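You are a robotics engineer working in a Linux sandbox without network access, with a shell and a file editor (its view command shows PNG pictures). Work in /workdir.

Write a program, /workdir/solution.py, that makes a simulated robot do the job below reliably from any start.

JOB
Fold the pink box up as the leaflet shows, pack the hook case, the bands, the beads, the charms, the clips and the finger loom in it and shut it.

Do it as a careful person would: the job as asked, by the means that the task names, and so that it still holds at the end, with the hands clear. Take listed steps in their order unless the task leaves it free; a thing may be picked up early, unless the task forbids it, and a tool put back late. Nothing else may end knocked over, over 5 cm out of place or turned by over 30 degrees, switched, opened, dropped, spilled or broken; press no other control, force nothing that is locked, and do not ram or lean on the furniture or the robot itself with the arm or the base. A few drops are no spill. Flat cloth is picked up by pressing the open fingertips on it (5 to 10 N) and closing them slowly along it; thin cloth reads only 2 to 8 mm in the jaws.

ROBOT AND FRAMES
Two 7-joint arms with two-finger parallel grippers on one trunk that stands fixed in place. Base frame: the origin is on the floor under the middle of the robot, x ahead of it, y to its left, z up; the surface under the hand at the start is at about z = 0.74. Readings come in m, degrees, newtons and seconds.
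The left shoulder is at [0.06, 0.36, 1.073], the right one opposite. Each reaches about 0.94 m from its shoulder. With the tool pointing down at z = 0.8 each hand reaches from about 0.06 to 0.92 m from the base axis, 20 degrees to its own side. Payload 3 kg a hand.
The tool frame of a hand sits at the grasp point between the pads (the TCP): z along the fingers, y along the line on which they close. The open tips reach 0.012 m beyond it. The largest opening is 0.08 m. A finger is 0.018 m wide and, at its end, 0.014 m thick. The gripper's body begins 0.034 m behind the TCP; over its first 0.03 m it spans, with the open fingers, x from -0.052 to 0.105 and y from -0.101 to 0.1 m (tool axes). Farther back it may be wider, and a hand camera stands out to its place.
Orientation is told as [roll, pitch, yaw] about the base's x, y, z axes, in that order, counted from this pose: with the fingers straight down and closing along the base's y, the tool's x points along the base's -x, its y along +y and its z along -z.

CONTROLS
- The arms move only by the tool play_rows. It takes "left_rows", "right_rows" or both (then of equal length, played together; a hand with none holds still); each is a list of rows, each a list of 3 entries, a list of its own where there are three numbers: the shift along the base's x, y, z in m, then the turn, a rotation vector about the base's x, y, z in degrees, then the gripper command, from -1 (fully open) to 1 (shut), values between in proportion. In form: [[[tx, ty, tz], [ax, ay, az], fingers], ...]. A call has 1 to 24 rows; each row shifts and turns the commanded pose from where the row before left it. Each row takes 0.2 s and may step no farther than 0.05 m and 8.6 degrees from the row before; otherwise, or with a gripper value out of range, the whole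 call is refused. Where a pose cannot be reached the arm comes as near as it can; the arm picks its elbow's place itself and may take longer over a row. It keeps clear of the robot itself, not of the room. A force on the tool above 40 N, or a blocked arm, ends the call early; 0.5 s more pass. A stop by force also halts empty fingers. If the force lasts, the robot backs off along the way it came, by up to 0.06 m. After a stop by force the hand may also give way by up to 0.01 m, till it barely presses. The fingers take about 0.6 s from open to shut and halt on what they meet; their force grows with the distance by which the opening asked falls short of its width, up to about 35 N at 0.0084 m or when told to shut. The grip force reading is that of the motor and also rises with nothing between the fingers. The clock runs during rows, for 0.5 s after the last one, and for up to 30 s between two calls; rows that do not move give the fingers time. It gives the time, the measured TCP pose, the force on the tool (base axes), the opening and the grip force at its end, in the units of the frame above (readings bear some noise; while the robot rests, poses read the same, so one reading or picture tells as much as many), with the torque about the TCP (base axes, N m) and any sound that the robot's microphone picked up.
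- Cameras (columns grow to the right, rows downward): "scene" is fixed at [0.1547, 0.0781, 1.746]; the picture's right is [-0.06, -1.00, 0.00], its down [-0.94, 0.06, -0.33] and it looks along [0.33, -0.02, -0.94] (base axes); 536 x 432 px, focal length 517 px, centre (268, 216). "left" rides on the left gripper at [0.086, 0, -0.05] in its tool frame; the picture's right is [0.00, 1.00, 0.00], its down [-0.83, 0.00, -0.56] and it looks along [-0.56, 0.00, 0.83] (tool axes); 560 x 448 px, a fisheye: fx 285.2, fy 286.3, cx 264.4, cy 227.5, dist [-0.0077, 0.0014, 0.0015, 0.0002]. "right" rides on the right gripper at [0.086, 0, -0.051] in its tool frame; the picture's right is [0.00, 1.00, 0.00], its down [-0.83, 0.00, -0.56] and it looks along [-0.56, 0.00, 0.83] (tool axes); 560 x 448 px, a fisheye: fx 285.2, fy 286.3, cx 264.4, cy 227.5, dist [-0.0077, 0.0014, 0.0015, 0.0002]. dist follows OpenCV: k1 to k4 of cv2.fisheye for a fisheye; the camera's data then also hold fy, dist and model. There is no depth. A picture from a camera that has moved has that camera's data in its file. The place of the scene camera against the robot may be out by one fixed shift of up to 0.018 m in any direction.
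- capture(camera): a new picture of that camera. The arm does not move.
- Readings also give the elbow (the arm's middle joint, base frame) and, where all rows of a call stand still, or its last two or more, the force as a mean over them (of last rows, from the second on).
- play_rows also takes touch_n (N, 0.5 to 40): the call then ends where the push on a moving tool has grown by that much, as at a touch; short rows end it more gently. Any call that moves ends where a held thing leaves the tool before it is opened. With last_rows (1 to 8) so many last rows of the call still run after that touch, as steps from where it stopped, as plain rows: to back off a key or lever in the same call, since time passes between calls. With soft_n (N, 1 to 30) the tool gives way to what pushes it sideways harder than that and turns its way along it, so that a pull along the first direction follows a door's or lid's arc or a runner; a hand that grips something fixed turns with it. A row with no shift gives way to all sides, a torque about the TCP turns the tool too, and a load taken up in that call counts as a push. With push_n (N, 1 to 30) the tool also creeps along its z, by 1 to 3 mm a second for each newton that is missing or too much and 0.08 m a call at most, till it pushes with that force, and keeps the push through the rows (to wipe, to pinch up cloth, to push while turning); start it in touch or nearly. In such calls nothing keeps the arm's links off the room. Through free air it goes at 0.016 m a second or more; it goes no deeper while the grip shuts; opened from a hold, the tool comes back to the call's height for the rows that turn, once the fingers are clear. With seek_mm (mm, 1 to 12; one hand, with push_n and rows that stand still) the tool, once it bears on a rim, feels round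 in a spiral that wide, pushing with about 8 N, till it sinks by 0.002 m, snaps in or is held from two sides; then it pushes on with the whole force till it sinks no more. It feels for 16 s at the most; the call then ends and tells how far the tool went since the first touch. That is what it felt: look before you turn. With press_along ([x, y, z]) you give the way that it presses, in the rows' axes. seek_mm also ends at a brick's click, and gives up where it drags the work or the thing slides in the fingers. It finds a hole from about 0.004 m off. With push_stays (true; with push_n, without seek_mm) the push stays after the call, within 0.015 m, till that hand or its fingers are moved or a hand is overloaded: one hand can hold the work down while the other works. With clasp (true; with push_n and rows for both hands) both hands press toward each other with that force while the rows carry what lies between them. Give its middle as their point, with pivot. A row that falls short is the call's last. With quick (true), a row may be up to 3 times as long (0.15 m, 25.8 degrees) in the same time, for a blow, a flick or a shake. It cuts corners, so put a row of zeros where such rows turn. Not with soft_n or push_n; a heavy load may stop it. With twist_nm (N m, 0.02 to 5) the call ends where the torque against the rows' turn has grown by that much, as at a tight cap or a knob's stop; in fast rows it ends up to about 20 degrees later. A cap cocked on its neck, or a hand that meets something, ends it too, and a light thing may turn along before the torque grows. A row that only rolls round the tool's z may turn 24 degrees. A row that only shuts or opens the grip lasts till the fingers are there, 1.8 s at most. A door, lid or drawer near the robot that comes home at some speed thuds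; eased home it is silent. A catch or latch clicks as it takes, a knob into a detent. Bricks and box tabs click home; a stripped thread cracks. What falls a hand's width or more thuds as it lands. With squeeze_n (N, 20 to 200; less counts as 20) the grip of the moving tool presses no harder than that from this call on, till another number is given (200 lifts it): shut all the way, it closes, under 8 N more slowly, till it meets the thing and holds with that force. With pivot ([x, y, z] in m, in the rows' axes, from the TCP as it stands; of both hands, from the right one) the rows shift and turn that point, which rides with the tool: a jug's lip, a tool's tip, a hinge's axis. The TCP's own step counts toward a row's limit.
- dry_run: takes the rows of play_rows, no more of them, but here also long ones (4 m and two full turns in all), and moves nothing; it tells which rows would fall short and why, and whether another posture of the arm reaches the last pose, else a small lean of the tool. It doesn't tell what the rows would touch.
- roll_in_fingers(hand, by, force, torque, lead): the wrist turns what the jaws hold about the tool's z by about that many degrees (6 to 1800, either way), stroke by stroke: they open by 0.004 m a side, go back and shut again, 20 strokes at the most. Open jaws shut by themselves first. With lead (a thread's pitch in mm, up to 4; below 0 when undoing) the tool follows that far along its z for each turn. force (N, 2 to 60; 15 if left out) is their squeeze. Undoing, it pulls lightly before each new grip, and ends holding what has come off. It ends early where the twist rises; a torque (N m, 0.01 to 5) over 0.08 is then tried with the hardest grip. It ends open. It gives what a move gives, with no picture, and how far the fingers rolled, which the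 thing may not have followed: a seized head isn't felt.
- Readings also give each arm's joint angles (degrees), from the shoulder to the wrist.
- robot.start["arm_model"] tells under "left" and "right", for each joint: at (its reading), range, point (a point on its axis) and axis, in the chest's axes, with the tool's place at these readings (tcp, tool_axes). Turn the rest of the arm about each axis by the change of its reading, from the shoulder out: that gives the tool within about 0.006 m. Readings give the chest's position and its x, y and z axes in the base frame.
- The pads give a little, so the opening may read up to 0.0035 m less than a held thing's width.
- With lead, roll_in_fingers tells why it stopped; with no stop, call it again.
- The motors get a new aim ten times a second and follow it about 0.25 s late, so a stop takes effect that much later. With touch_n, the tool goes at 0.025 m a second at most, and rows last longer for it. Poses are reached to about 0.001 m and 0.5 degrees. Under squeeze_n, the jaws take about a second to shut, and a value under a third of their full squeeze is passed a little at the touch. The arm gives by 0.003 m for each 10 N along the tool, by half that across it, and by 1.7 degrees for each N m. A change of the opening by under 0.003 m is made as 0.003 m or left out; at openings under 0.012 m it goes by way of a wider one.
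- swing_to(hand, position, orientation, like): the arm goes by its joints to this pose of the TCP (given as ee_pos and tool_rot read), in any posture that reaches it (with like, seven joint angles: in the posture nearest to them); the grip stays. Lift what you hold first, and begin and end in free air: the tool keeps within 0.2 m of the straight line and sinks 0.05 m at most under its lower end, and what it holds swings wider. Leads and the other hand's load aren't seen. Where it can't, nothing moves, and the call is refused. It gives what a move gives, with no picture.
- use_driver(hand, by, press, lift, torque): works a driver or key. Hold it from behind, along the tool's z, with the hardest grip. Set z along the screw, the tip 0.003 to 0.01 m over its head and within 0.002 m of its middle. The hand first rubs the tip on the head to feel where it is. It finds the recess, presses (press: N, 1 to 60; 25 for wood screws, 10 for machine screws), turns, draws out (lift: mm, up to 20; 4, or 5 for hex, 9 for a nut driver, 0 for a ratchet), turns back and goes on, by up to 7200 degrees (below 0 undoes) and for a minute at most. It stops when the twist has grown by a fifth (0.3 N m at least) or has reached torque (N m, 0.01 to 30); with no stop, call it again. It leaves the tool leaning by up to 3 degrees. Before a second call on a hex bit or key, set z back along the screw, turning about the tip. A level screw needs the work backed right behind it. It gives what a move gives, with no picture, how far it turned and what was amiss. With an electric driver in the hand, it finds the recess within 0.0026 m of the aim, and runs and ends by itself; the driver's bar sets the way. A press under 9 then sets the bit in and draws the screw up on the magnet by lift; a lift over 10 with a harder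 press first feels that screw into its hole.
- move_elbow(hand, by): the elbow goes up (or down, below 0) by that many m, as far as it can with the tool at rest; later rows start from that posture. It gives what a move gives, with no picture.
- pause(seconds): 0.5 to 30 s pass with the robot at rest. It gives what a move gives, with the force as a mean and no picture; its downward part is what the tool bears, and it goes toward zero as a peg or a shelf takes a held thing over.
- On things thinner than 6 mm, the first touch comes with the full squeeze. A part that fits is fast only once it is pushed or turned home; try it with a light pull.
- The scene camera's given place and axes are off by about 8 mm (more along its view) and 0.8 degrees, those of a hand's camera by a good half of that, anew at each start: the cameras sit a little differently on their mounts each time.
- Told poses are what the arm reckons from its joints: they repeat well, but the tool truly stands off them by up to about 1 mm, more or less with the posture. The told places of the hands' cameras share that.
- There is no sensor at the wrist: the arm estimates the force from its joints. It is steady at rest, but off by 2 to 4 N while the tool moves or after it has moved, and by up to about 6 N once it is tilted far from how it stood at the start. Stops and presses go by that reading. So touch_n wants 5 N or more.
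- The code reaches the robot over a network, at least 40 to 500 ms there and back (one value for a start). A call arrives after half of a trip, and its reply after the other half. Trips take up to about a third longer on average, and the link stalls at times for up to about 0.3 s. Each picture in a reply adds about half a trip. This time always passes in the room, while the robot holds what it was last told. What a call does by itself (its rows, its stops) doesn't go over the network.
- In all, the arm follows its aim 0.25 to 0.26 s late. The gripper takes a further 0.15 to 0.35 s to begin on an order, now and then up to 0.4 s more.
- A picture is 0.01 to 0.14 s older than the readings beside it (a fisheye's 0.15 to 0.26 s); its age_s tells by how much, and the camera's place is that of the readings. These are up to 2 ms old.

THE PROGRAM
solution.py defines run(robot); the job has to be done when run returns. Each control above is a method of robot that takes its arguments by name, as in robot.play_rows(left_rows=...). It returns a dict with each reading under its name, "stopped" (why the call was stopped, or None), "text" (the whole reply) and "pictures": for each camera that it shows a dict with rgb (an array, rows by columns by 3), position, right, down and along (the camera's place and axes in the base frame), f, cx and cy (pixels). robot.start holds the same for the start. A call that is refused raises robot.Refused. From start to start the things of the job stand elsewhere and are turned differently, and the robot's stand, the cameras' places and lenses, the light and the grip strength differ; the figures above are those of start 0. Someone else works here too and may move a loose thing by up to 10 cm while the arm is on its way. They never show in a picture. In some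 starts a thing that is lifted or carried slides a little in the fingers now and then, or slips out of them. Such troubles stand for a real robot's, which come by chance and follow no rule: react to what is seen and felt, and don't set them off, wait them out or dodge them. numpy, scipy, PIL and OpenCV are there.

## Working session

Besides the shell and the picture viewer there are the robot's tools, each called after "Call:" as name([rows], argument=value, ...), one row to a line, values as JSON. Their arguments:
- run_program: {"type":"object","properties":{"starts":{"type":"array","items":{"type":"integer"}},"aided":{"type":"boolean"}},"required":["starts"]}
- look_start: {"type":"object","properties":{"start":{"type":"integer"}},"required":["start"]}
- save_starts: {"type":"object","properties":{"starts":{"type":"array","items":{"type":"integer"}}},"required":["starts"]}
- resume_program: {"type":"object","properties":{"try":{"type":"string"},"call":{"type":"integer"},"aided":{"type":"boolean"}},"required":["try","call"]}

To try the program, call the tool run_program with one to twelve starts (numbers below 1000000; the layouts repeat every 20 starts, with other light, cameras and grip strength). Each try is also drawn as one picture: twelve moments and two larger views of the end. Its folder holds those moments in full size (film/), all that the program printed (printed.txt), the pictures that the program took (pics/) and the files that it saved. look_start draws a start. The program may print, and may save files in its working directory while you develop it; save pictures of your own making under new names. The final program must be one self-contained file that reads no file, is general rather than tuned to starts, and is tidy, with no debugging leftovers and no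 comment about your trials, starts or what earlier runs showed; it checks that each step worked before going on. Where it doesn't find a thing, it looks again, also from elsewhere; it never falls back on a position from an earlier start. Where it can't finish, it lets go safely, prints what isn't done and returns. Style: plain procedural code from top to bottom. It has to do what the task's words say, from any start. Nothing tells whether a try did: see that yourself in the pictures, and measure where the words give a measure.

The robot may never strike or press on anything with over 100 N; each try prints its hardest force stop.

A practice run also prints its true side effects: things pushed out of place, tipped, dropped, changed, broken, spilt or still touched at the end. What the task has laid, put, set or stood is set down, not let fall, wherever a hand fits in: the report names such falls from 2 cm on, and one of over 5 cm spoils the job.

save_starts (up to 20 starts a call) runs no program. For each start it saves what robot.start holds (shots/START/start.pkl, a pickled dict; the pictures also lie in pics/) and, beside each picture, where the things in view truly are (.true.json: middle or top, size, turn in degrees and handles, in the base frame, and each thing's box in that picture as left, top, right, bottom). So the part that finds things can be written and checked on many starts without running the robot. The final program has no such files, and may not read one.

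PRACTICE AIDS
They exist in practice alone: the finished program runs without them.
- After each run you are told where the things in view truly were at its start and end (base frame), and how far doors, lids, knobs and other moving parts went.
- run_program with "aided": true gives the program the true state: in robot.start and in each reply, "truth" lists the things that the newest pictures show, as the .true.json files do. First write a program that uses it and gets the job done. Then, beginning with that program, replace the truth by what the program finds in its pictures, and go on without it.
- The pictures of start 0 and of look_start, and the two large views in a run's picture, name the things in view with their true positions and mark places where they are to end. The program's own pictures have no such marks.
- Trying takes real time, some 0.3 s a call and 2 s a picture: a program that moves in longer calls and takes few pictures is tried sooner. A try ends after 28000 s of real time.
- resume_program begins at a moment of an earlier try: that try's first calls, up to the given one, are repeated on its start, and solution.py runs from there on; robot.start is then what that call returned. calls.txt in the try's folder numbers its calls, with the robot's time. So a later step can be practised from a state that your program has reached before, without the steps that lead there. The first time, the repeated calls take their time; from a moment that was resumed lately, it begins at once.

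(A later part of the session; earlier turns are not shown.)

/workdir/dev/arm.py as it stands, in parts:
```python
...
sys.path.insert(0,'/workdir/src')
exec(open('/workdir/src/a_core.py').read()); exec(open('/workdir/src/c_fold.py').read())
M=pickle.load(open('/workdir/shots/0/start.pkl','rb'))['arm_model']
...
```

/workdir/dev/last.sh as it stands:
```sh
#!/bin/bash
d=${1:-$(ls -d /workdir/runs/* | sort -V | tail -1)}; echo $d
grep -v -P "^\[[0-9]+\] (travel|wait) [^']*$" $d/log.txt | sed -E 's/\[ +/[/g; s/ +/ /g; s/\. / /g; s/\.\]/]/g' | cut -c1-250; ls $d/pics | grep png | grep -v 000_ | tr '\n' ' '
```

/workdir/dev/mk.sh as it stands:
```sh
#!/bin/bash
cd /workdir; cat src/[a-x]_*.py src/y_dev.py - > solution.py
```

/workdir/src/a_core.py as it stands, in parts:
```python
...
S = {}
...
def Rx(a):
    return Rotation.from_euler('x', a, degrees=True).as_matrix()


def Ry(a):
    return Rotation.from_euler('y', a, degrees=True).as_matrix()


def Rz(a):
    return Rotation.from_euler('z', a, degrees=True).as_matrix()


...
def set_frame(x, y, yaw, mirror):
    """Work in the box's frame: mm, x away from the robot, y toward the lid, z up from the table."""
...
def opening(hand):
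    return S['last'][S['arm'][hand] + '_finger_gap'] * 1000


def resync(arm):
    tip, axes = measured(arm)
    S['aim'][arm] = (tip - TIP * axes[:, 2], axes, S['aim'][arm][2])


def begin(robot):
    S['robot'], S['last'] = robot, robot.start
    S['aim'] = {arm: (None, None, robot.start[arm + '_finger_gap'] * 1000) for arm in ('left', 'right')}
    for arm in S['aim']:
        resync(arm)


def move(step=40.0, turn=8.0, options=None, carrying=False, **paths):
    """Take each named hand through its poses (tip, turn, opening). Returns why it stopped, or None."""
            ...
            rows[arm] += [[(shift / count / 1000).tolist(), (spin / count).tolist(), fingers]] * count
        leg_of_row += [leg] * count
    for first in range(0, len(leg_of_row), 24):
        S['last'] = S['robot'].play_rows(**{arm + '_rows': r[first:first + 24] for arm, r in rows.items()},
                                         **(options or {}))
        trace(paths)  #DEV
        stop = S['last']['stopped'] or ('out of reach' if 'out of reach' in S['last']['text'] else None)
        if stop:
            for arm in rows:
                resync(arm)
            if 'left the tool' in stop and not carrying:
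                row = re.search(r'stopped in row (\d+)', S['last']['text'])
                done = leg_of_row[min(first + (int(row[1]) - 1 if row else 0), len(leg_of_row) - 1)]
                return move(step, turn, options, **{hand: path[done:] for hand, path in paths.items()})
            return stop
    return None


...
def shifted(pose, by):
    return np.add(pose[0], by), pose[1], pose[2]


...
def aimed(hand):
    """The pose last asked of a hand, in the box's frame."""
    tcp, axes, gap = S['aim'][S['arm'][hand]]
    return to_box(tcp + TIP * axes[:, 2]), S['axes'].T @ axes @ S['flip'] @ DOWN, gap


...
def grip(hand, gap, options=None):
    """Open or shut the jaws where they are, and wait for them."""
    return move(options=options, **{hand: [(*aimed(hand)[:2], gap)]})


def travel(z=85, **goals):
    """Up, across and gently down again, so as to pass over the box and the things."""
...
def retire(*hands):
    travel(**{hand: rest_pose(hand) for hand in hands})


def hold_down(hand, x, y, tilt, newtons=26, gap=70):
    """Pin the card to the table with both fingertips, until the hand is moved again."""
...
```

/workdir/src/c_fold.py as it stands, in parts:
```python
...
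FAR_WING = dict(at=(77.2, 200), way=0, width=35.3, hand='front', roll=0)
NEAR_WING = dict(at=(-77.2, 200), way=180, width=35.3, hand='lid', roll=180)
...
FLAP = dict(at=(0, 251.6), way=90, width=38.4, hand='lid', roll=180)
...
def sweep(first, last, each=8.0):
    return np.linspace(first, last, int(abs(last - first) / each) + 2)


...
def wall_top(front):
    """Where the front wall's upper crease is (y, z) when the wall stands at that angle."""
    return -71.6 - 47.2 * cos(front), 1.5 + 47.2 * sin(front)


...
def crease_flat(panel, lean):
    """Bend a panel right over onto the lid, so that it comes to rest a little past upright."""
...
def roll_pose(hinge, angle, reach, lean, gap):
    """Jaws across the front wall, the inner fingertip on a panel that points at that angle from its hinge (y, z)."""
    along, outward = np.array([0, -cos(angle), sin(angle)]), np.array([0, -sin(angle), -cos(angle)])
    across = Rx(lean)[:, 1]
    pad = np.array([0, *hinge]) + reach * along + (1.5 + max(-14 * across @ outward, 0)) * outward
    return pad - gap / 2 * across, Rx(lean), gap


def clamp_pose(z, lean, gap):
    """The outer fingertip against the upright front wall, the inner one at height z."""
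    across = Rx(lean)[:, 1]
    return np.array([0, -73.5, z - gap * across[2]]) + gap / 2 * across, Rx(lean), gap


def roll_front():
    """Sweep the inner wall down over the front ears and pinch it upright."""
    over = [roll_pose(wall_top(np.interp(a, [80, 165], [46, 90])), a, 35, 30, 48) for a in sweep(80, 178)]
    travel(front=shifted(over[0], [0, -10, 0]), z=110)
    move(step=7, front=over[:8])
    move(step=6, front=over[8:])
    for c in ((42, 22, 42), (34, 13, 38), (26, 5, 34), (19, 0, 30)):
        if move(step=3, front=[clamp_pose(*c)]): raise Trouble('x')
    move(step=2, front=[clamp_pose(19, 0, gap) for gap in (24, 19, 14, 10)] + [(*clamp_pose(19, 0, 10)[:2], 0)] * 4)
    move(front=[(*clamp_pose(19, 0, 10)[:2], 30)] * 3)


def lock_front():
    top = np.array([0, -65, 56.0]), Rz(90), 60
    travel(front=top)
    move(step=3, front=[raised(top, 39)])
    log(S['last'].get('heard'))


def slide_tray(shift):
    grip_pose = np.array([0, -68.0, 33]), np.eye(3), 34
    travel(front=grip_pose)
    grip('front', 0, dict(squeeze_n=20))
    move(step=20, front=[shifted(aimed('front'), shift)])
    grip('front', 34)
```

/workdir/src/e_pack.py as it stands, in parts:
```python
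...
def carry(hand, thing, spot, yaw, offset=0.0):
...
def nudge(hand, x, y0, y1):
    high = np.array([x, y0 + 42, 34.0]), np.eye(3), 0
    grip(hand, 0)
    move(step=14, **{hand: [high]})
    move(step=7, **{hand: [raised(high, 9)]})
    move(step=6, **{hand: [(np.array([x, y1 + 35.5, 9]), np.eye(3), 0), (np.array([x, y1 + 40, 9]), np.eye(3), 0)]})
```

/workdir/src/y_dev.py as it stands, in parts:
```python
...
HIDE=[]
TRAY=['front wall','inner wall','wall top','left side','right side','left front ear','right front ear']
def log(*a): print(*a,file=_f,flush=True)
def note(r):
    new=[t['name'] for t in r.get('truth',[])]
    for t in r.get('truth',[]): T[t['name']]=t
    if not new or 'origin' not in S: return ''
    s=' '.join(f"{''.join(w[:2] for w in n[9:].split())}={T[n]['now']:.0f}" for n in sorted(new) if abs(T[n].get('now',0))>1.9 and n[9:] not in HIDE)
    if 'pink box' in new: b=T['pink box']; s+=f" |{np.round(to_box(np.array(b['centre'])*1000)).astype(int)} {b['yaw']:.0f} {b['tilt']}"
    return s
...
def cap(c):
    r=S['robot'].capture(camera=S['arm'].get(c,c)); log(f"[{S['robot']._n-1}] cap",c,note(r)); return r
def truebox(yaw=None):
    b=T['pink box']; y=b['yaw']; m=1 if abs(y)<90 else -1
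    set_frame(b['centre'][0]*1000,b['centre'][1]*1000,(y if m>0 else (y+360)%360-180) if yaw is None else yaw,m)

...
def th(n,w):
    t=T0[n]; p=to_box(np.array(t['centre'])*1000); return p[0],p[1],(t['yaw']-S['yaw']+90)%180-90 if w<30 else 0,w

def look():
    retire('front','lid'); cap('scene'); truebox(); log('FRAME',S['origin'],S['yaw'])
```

View /workdir/runs/046_start0/film.png

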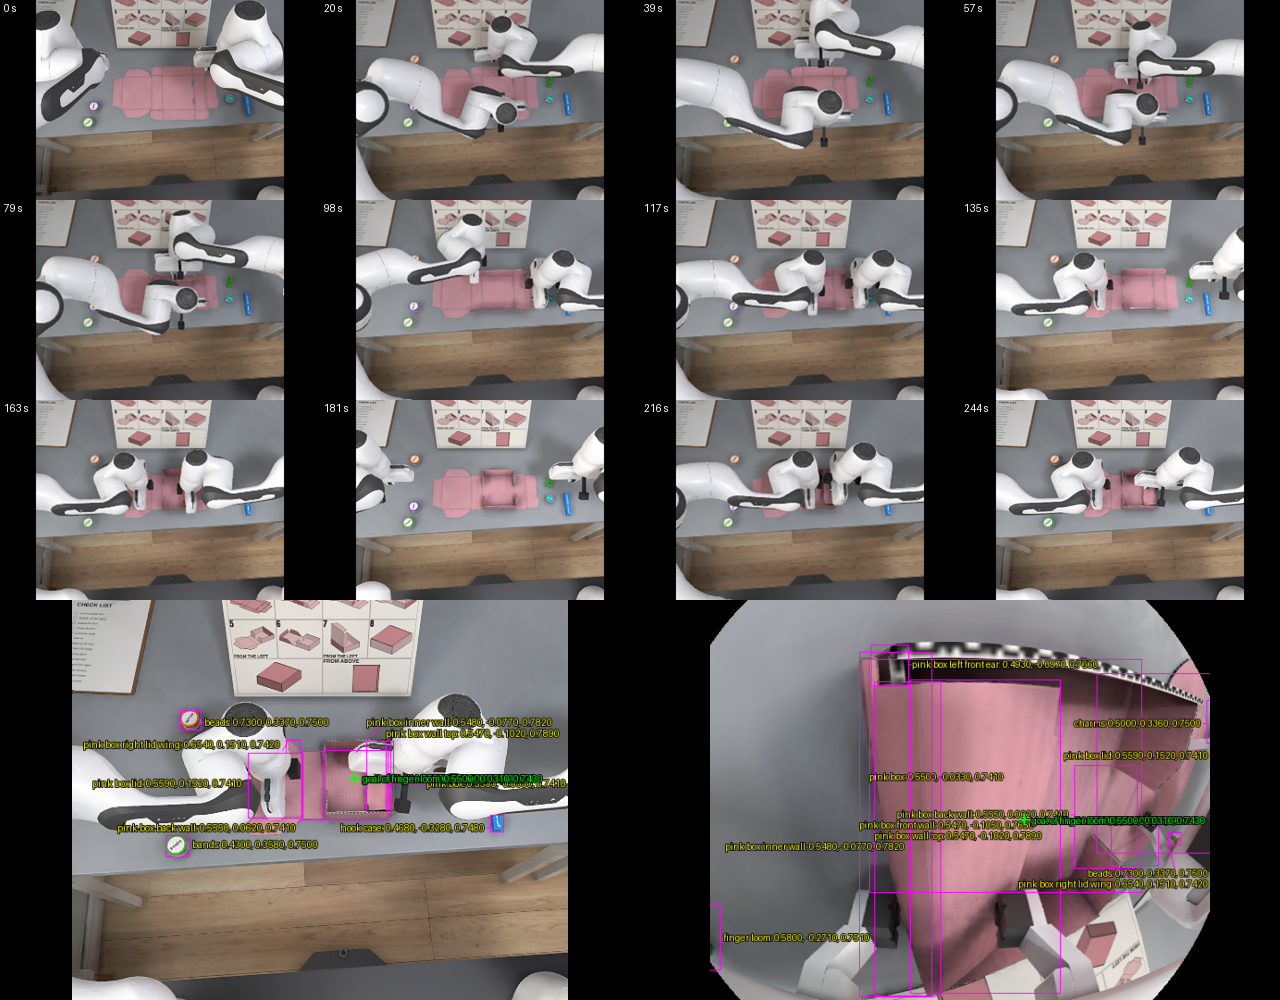

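```bash
cd /workdir; sed -i "s/            for arm in rows:\n                resync(arm)//" src/a_core.py; python3 - <<'E'
s=open('/workdir/src/a_core.py').read()
s=s.replace("""            for arm in rows:
                resync(arm)
            if 'left""","""            for arm in S['aim'] if 'force' in stop else rows:
                resync(arm)
            if 'left""")
open('/workdir/src/a_core.py','w').write(s)
E
dev/mk.sh <<'E'
def run(robot):
    begin(robot); note(robot.start); set_frame(550,-34,-3,1); HIDE.extend(['left back ear','right back ear'])
    S['aim']['left']=S['aim']['left'][:2]+(70,)
    S['aim']['right']=S['aim']['right'][:2]+(42,)
    p=aimed('front'); log(p[0])
    for z,l in ((40,20),(38,17),(36,14),(34,11),(31,8),(28,5)):
        q=clamp_pose(z,l,42)
        if move(step=2,front=[q]): break
        log(q[0], S['last']['right_gripper_force'])
    for g in (39,36,33,30):
        q=clamp_pose(26,3,g)
        if move(step=2,front=[q]*2): break
        log(q[0], S['last']['right_gripper_force'])
    cap('front')
E
```

```text
(no output)
```

Call:
resume_program(try="runs/046_start0", call=99, aided=true)

```text
start 0: the program ran to its end; ended at 255 s after 11 calls; force stops 0; side effects: kit box front is still touched; kit box inner is still touched; kit box lid is still touched; picture: runs/047_start0/film.png
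truly, at the start (base frame, m): pink box middle [0.547, -0.035, 0.741], turned -3.0 degrees; hook case middle [0.468, -0.328, 0.748], turned 177.0 degrees; pink box inside top [0.547, -0.034, 0.743], turned -3.0 degrees; bands middle [0.43, 0.358, 0.75], turned -51.0 degrees; beads middle [0.73, 0.337, 0.75], turned 147.0 degrees; charms middle [0.5, 0.336, 0.75], turned 171.0 degrees; clips middle [0.497, -0.255, 0.748], turned -115.0 degrees; finger loom middle [0.58, -0.271, 0.751], turned -18.0 degrees; pink box wall top middle [0.54, -0.157, 0.741], turned to -0.0 degrees (shut 90.0, open 0.0); pink box inner wall middle [0.538, -0.184, 0.741], turned to 0.0 degrees (shut 90.0, open 0.0); pink box front wall middle [0.541, -0.13, 0.741], turned to -0.0 degrees (shut 90.0, open 0.0); pink box lid flap middle [0.563, 0.235, 0.741], turned to 0.0 degrees (shut 90.0, open 0.0); pink box left front ear middle [0.436, -0.126, 0.741], turned to -0.0 degrees (shut 90.0, open 0.0); pink box right front ear middle [0.646, -0.139, 0.741], turned to -0.0 degrees (shut 90.0, open 0.0); pink box lid middle [0.558, 0.15, 0.741], turned to 0.0 degrees (shut 90.0, open 0.0); pink box left side middle [0.442, -0.029, 0.741], turned to -0.0 degrees (shut 90.0, open 0.0)
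truly, at the end (base frame, m): pink box middle [0.55, -0.034, 0.741], turned -3.0 degrees; hook case middle [0.468, -0.328, 0.748], turned 177.0 degrees; pink box inside top [0.55, -0.033, 0.743], turned -3.0 degrees; bands middle [0.43, 0.358, 0.75], turned -51.0 degrees; beads middle [0.73, 0.337, 0.75], turned 147.0 degrees; charms middle [0.5, 0.336, 0.75], turned 171.0 degrees; clips middle [0.497, -0.255, 0.748], turned -115.0 degrees; finger loom middle [0.58, -0.271, 0.751], turned -18.0 degrees; pink box inner wall middle [0.548, -0.084, 0.77], turned to 41.2 degrees (shut 90.0, open 0.0); pink box wall top middle [0.547, -0.103, 0.788], turned to 97.3 degrees (shut 90.0, open 0.0); pink box front wall middle [0.547, -0.106, 0.765], turned to 89.5 degrees (shut 90.0, open 0.0); pink box lid middle [0.56, 0.151, 0.741], turned to 0.1 degrees (shut 90.0, open 0.0); pink box left front ear middle [0.495, -0.1, 0.765], turned to 89.6 degrees (shut 90.0, open 0.0); pink box right front ear middle [0.599, -0.105, 0.765], turned to 89.6 degrees (shut 90.0, open 0.0); pink box back wall middle [0.555, 0.061, 0.741], turned to -0.1 degrees (shut 90.0, open 0.0); pink box right lid wing middle [0.654, 0.149, 0.742], turned to 0.2 degrees (shut 90.0, open 0.0)
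truly, parts that move: pink box wall top turns from 90 (shut) to 0 (open) degrees: -0 at the start, -0.2 to 97.3 on the way, 97.3 at the end; pink box inner wall turns from 90 (shut) to 0 (open) degrees: 0 at the start, 0 to 41.2 on the way, 41.2 at the end; pink box front wall turns from 90 (shut) to 0 (open) degrees: -0 at the start, -0 to 91.4 on the way, 89.5 at the end; pink box lid flap turns from 90 (shut) to 0 (open) degrees: 0 at the start, 0 to 0.1 on the way, 0.1 at the end; pink box left front ear turns from 90 (shut) to 0 (open) degrees: -0 at the start, -9.6 to 146.2 on the way, 89.6 at the end; pink box right front ear turns from 90 (shut) to 0 (open) degrees: -0 at the start, -4.7 to 147.8 on the way, 89.6 at the end; pink box lid turns from 90 (shut) to 0 (open) degrees: 0 at the start, -0.1 to 0.1 on the way, 0.1 at the end; pink box left side turns from 90 (shut) to 0 (open) degrees: -0 at the start, -0 to 87.1 on the way, 84.8 at the end
```

```bash
cd /workdir; dev/last.sh | cut -c1-250
```

```text
/workdir/runs/047_start0
[0.6 -54.2 35 ]
[1] f[0.1 -53.6 32.1] F[2 -5 2] g42 frwa=91 inwa=38 lefrea=95 rifrea=95 wato=72 |[0 0 1] -3 0
[0 -53.8 32.8] 1.5
[2] f[0.2 -53.1 31.2] F[2 -2 5] g42 frwa=91 inwa=38 lefrea=95 rifrea=95 wato=74 |[0 0 1] -3 0
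[0 -53.4 31.9] 1.9
[3] f[-0.2 -53.1 29.9] F[2 -4 5] g42 frwa=91 inwa=38 lefrea=94 rifrea=94 wato=77 |[0 0 1] -3 0
[0 -53.1 30.9] 1.5
[4] f[-0.2 -52.6 28.7] F[3 -4 3] g42 frwa=90 inwa=37 lefrea=94 rifrea=94 wato=81 |[0 0 1] -3 0
[0 -52.9 30 ] 1.8
[5] f[-0.5 -52.7 26.3] F[2 -3 3] g42 frwa=91 inwa=36 lefrea=94 rifrea=94 wato=85 |[0 0 1] -3 0
[0 -52.7 28.1] 1.4
[6] f[-0.9 -52.7 24.5] F[1 -3 3] g42 frwa=91 inwa=36 lefrea=94 rifrea=94 wato=88 |[0 0 1] -3 0
[0 -52.6 26.2] 1.4
[7] f[-1 -54.3 23.3] F[1 -2 3] g39 frwa=89 inwa=36 lefrea=91 rifrea=91 wato=93 |[0 0 1] -3 0
[0 -54 25] 2.0
[8] f[-0.8 -55.7 23.2] F[-2 -3 2] g36 frwa=90 inwa=35 lefrea=90 rifrea=90 wato=96 |[0 0 1] -3 0
[0 -55.5 25.1] 2.6
[9] f[-0.8 -57 23.1] F[-2 -2 2] g33 frwa=90 inwa=38 lefrea=90 rifrea=90 wato=97 |[0 0 1] -3 0
[0 -57 25.1] 3.9
[10] f[-1 -58.4 22.9] F[2 -2 1] g30 frwa=90 inwa=41 lefrea=90 rifrea=90 wato=97 |[0 0 1] -3 0
[0 -58.5 25.2] 3.7
[11] cap front frwa=90 inwa=41 lefrea=90 rifrea=90 wato=97 |[0 0 1] -3 0
143_right.png 
```

```bash
cd /workdir; python3 - <<'E'
s=open('src/c_fold.py').read()
a=s.index("def roll_front"); b=s.index("def lock_front")
s=s[:a]+'''def roll_front():
    """Sweep the inner wall down over the front ears and pinch it upright."""
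    over = [roll_pose(wall_top(np.interp(a, [80, 165], [46, 90])), a, np.interp(a, [150, 178], [35, 36]), 30, 43) for a in sweep(80, 172)]
    travel(front=shifted(over[0], [0, -10, 0]), z=110)
    move(step=7, front=over)
    move(step=2.5, turn=3, front=[clamp_pose(z, lean, 43) for z, lean in ((47, 27), (42, 22), (34, 11), (28, 5))])
    move(step=1.5, front=[clamp_pose(*c) for c in ((26, 3, 39), (25, 2, 34), (23, 0, 29), (21, 0, 24), (19, 0, 19), (19, 0, 14), (19, 0, 10))])
    grip('front', 0)
    log(opening('front'))
    grip('front', 30)


'''+s[b:]
open('src/c_fold.py','w').write(s)
E
dev/mk.sh <<'E'
def run(robot):
    begin(robot); note(robot.start); truebox()
    for a in ('left','right'): S['aim'][a]=S['aim'][a][:2]+(0,)
    hold_down('lid',0,165,Rx(-8)@Rz(-90),24)
    roll_front(); lock_front(); look()
    if T['pink box front wall']['now']<85: return
    HIDE.extend(TRAY)
    for n,x in (('charms',49),('bands',-49),('beads',0)):
        carry('lid',th(n,43),(x,-5),0)
        nudge('lid',x,-5,-33)
    retire('lid')
    carry('front',th('loom',26),(37,19),0,-10)
    carry('front',th('clips',36),(-39,16),35)
    carry('front',th('hook',20),(8,49),0,-12)
    slide_tray([0,-80,0]); look()
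    hold_down('front',-55,200,Ry(-25)); crease_flat(dict(FAR_WING,hand='lid'),24); look()
    hold_down('front',35,200,Ry(22)); crease_flat(NEAR_WING,18); look()
    hold_down('front',0,145,Rx(18)@Rz(90),28); crease_flat(FLAP,28); look()
E
```

```text
(no output)
```

Call:
resume_program(try="runs/046_start0", call=90, aided=true)

```text
start 0: the program ran to its end; ended at 263 s after 16 calls; force stops 0; side effects: none; picture: runs/048_start0/film.png
truly, at the start (base frame, m): pink box middle [0.547, -0.035, 0.741], turned -3.0 degrees; hook case middle [0.468, -0.328, 0.748], turned 177.0 degrees; pink box inside top [0.547, -0.034, 0.743], turned -3.0 degrees; bands middle [0.43, 0.358, 0.75], turned -51.0 degrees; beads middle [0.73, 0.337, 0.75], turned 147.0 degrees; charms middle [0.5, 0.336, 0.75], turned 171.0 degrees; clips middle [0.497, -0.255, 0.748], turned -115.0 degrees; finger loom middle [0.58, -0.271, 0.751], turned -18.0 degrees; pink box wall top middle [0.54, -0.157, 0.741], turned to -0.0 degrees (shut 90.0, open 0.0); pink box inner wall middle [0.538, -0.184, 0.741], turned to 0.0 degrees (shut 90.0, open 0.0); pink box front wall middle [0.541, -0.13, 0.741], turned to -0.0 degrees (shut 90.0, open 0.0); pink box lid flap middle [0.563, 0.235, 0.741], turned to 0.0 degrees (shut 90.0, open 0.0); pink box left front ear middle [0.436, -0.126, 0.741], turned to -0.0 degrees (shut 90.0, open 0.0); pink box right front ear middle [0.646, -0.139, 0.741], turned to -0.0 degrees (shut 90.0, open 0.0); pink box lid middle [0.558, 0.15, 0.741], turned to 0.0 degrees (shut 90.0, open 0.0); pink box left side middle [0.442, -0.029, 0.741], turned to -0.0 degrees (shut 90.0, open 0.0)
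truly, at the end (base frame, m): pink box middle [0.55, -0.037, 0.742], turned -3.0 degrees; hook case middle [0.468, -0.328, 0.748], turned 177.0 degrees; pink box inside top [0.551, -0.035, 0.743], turned -3.0 degrees; bands middle [0.43, 0.358, 0.75], turned -51.0 degrees; beads middle [0.73, 0.337, 0.75], turned 147.0 degrees; charms middle [0.5, 0.336, 0.75], turned 171.0 degrees; clips middle [0.497, -0.255, 0.748], turned -115.0 degrees; finger loom middle [0.58, -0.271, 0.751], turned -18.0 degrees; pink box wall top middle [0.545, -0.139, 0.78], turned to 39.3 degrees (shut 90.0, open 0.0); pink box inner wall middle [0.546, -0.119, 0.795], turned to 61.6 degrees (shut 90.0, open 0.0); pink box lid flap middle [0.564, 0.234, 0.742], turned to 0.1 degrees (shut 90.0, open 0.0); pink box front wall middle [0.546, -0.124, 0.759], turned to 48.7 degrees (shut 90.0, open 0.0); pink box left front ear middle [0.493, -0.105, 0.766], turned to 84.5 degrees (shut 90.0, open 0.0); pink box right front ear middle [0.601, -0.11, 0.767], turned to 85.0 degrees (shut 90.0, open 0.0); pink box lid middle [0.56, 0.148, 0.741], turned to 0.1 degrees (shut 90.0, open 0.0); pink box left lid wing middle [0.465, 0.156, 0.742], turned to 0.2 degrees (shut 90.0, open 0.0)
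truly, parts that move: pink box wall top turns from 90 (shut) to 0 (open) degrees: -0 at the start, -0.2 to 70.4 on the way, 39.3 at the end; pink box inner wall turns from 90 (shut) to 0 (open) degrees: 0 at the start, 0 to 111.6 on the way, 61.6 at the end; pink box front wall turns from 90 (shut) to 0 (open) degrees: -0 at the start, -0 to 91.4 on the way, 48.7 at the end; pink box lid flap turns from 90 (shut) to 0 (open) degrees: 0 at the start, 0 to 0.1 on the way, 0.1 at the end; pink box left front ear turns from 90 (shut) to 0 (open) degrees: -0 at the start, -9.6 to 146.2 on the way, 84.5 at the end; pink box right front ear turns from 90 (shut) to 0 (open) degrees: -0 at the start, -4.7 to 147.8 on the way, 85 at the end; pink box lid turns from 90 (shut) to 0 (open) degrees: 0 at the start, -0.1 to 0.1 on the way, 0.1 at the end; pink box left side turns from 90 (shut) to 0 (open) degrees: -0 at the start, -0 to 87.1 on the way, 84.8 at the end
```

```bash
cd /workdir; dev/last.sh | grep -v -E "catch_edge|hold_down|carry|nudge|elbows" | cut -c1-150
```

```text
/workdir/runs/048_start0
[7] roll_front f[0.3 -56.6 47.2] F[0 -7 5] g42 frwa=91 inwa=16 lefrea=99 rifrea=99 wato=60 |[0 0 1] -3 0
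[8] roll_front f[-0.3 -51.8 28.3] F[1 -3 3] g43 frwa=91 inwa=55 lefrea=94 rifrea=94 wato=66 |[0 0 1] -3 0
[9] roll_front f[-0.1 -67.9 21.6] F[3 -2 5] g12 frwa=90 inwa=104 lefrea=90 rifrea=90 wato=70 |[0 0 1] -3 0
[10] grip f[-0.3 -68.7 21.5] F[2 -4 5] g9 frwa=90 inwa=112 lefrea=90 rifrea=90 wato=68 |[1 0 1] -3 0
8.9
[11] grip f[-0.9 -68.2 22.4] F[0 1 0] g30 frwa=88 inwa=96 lefrea=89 rifrea=89 wato=62 |[1 0 2] -3 0
[14] lock_front f[-0.5 -62.5 49.8] F[-2 0 25] g60 frwa=49 inwa=83 lefrea=89 rifrea=89 wato=41 |[1 0 1] -3 0
None
[16] cap scene frwa=49 inwa=62 lefrea=84 rifrea=85 wato=39 |[0 -3 2] -3 0
FRAME [550 -37 740] -3.0
121_scene.png 140_scene.png 
```

```bash
cd /workdir; ls; ls src dev runs | head -100; wc -l src/*
```

```text
dev
pics
runs
shots
solution.py
src
start0
view
dev:
arm.py
jo.py
l.sh
last.sh
lib0.py
mk.sh
mont.py
pack.py
post.py
sheet.py
top.py
util.py

runs:
002_start1
003_start2
004_start0
005_start0
006_start0
007_start0
008_start0
009_start0
010_start0
011_start0
012_start0
013_start0
014_start0
015_start0
016_start0
017_start0
018_start0
019_start0
020_start0
021_start0
022_start0
023_start0
023_start16
023_start9
024_start0
025_start0
026_start0
026_start9
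027_start0
027_start9
028_start0
029_start0
030_start0
031_start0
032_start0
033_start0
034_start0
035_start0
036_start0
037_start0
038_start0
039_start0
040_start0
041_start0
042_start0
043_start0
044_start0
044_start9
045_start0
046_start0
047_start0
048_start0

src:
a_core.py
c_fold.py
e_pack.py
f_shut.py
y_dev.py
  192 src/a_core.py
  223 src/c_fold.py
   23 src/e_pack.py
   16 src/f_shut.py
   37 src/y_dev.py
  491 total
```

```bash
cd /workdir; cat src/a_core.py
```

```text
import re

import numpy as np
import cv2
from scipy.optimize import least_squares
from scipy.spatial.transform import Rotation

TABLE = 740.0
TIP = 12.0
DOWN = np.diag([-1.0, 1.0, -1.0])
ELBOW_OUT = [-65, 55, 88, 140, -65, 70, 60]
S = {}


class Trouble(Exception):
    """A step could not be done."""


# ---------------------------------------------------------------- moving

def Rx(a):
    return Rotation.from_euler('x', a, degrees=True).as_matrix()


def Ry(a):
    return Rotation.from_euler('y', a, degrees=True).as_matrix()


def Rz(a):
    return Rotation.from_euler('z', a, degrees=True).as_matrix()


def sin(a):
    return np.sin(np.radians(a))


def cos(a):
    return np.cos(np.radians(a))


def set_frame(x, y, yaw, mirror):
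    """Work in the box's frame: mm, x away from the robot, y toward the lid, z up from the table."""
    S['origin'] = np.array([x, y, TABLE])
    S['yaw'], S['mirror'] = yaw, mirror
    S['flip'] = np.diag([1.0, mirror, 1.0])
    S['axes'] = Rz(yaw) @ S['flip']
    S['arm'] = {'lid': 'left', 'front': 'right'} if mirror > 0 else {'lid': 'right', 'front': 'left'}


def to_world(p):
    return S['origin'] + np.asarray(p, float) @ S['axes'].T


def to_box(p):
    return (np.asarray(p, float) - S['origin']) @ S['axes']


def measured(arm):
    """The fingertips' middle and the tool's axes, in the base frame."""
    axes = Rotation.from_euler('xyz', S['last'][arm + '_tool_rot'], degrees=True).as_matrix() @ DOWN
    return np.array(S['last'][arm + '_ee_pos']) * 1000 + TIP * axes[:, 2], axes


def where(hand):
    """A hand's pose in the box's frame: fingertips, turn from straight down, opening asked."""
    arm = S['arm'][hand]
    tip, axes = measured(arm)
    return to_box(tip), S['axes'].T @ axes @ S['flip'] @ DOWN, S['aim'][arm][2]


def force(hand):
    return np.array(S['last'][S['arm'][hand] + '_wrist_force']) @ S['axes']


def opening(hand):
    return S['last'][S['arm'][hand] + '_finger_gap'] * 1000


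def resync(arm):
    tip, axes = measured(arm)
    S['aim'][arm] = (tip - TIP * axes[:, 2], axes, S['aim'][arm][2])


def begin(robot):
    S['robot'], S['last'] = robot, robot.start
    S['aim'] = {arm: (None, None, robot.start[arm + '_finger_gap'] * 1000) for arm in ('left', 'right')}
    for arm in S['aim']:
        resync(arm)


def move(step=40.0, turn=8.0, options=None, carrying=False, **paths):
    """Take each named hand through its poses (tip, turn, opening). Returns why it stopped, or None."""
    arms = {hand: S['arm'][hand] for hand in paths}
    rows, leg_of_row = {arm: [] for arm in arms.values()}, []
    for leg, poses in enumerate(zip(*paths.values())):
        legs, count = {}, 1
        for arm, (tip, tilt, gap) in zip(arms.values(), poses):
            axes = S['axes'] @ tilt @ DOWN @ S['flip']
            tcp = to_world(tip) - TIP * axes[:, 2]
            shift = tcp - S['aim'][arm][0]
            spin = Rotation.from_matrix(axes @ S['aim'][arm][1].T).as_rotvec(degrees=True)
            count = max(count, int(np.ceil(max(np.linalg.norm(shift) / step, np.linalg.norm(spin) / turn))))
            legs[arm] = shift, spin, float(np.clip(1 - gap / 40, -1, 1))
            S['aim'][arm] = tcp, axes, gap
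        for arm, (shift, spin, fingers) in legs.items():
            rows[arm] += [[(shift / count / 1000).tolist(), (spin / count).tolist(), fingers]] * count
        leg_of_row += [leg] * count
    for first in range(0, len(leg_of_row), 24):
        S['last'] = S['robot'].play_rows(**{arm + '_rows': r[first:first + 24] for arm, r in rows.items()},
                                         **(options or {}))
        trace(paths)  #DEV
        stop = S['last']['stopped'] or ('out of reach' if 'out of reach' in S['last']['text'] else None)
        if stop:
            for arm in S['aim'] if 'force' in stop else rows:
                resync(arm)
            if 'left the tool' in stop and not carrying:
                row = re.search(r'stopped in row (\d+)', S['last']['text'])
                done = leg_of_row[min(first + (int(row[1]) - 1 if row else 0), len(leg_of_row) - 1)]
                return move(step, turn, options, **{hand: path[done:] for hand, path in paths.items()})
            return stop
    return None


def wait(seconds):
    S['last'] = S['robot'].pause(seconds=seconds)
    trace([])  #DEV


def shifted(pose, by):
    return np.add(pose[0], by), pose[1], pose[2]


def raised(pose, z):
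    return np.array([pose[0][0], pose[0][1], z]), pose[1], pose[2]


def aimed(hand):
    """The pose last asked of a hand, in the box's frame."""
    tcp, axes, gap = S['aim'][S['arm'][hand]]
    return to_box(tcp + TIP * axes[:, 2]), S['axes'].T @ axes @ S['flip'] @ DOWN, gap


def rest_pose(hand):
    return np.array([-20.0, 420 if hand == 'lid' else -270, 160]), np.eye(3), 0


def other(hand):
    return 'front' if hand == 'lid' else 'lid'


def grip(hand, gap, options=None):
    """Open or shut the jaws where they are, and wait for them."""
    return move(options=options, **{hand: [(*aimed(hand)[:2], gap)]})


def travel(z=85, **goals):
    """Up, across and gently down again, so as to pass over the box and the things."""
    paths = {}
    for hand, goal in goals.items():
        now = aimed(hand)
        top = max(z, goal[0][2])
        paths[hand] = [raised(now, max(z, now[0][2])), raised(goal, top)]
        paths[hand] += [raised(goal, min(top, goal[0][2] + h)) for h in (40, 20)]
    stop = move(turn=8.4, **paths)
    for hand in goals:
        if np.linalg.norm(where(hand)[0] - aimed(hand)[0]) > 3.5:
            resync(S['arm'][hand])
    if not stop and any(goal[0][2] < z for goal in goals.values()):
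        stop = move(step=7, **{hand: [goal] for hand, goal in goals.items()})
    return stop


def elbows_out():
    """Take a posture in which the forearms come in from the sides and so never cross."""
    for arm, side in (('left', 1), ('right', -1)):
        S['last'] = S['robot'].swing_to(hand=arm, position=[0.5, side * 0.2, 0.98], orientation=[0, 0, 0], like=ELBOW_OUT)
        trace([])  #DEV
        resync(arm)


def retire(*hands):
    travel(**{hand: rest_pose(hand) for hand in hands})


def hold_down(hand, x, y, tilt, newtons=26, gap=70):
    """Pin the card to the table with both fingertips, until the hand is moved again."""
    pose = np.array([x, y, 3 + 9 * np.sqrt(1 - tilt[2, 2] ** 2)]), tilt, gap
    travel(**{hand: shifted(pose, [0, 0, 7])})
    free = force(hand)[2]
    move(step=2, **{hand: [shifted(pose, [0, 0, -6])]})
    more = np.clip((newtons - force(hand)[2] + free) / 2.6, 0, 8)
    move(step=3, **{hand: [shifted(pose, [0, 0, -6 - more])]})
```

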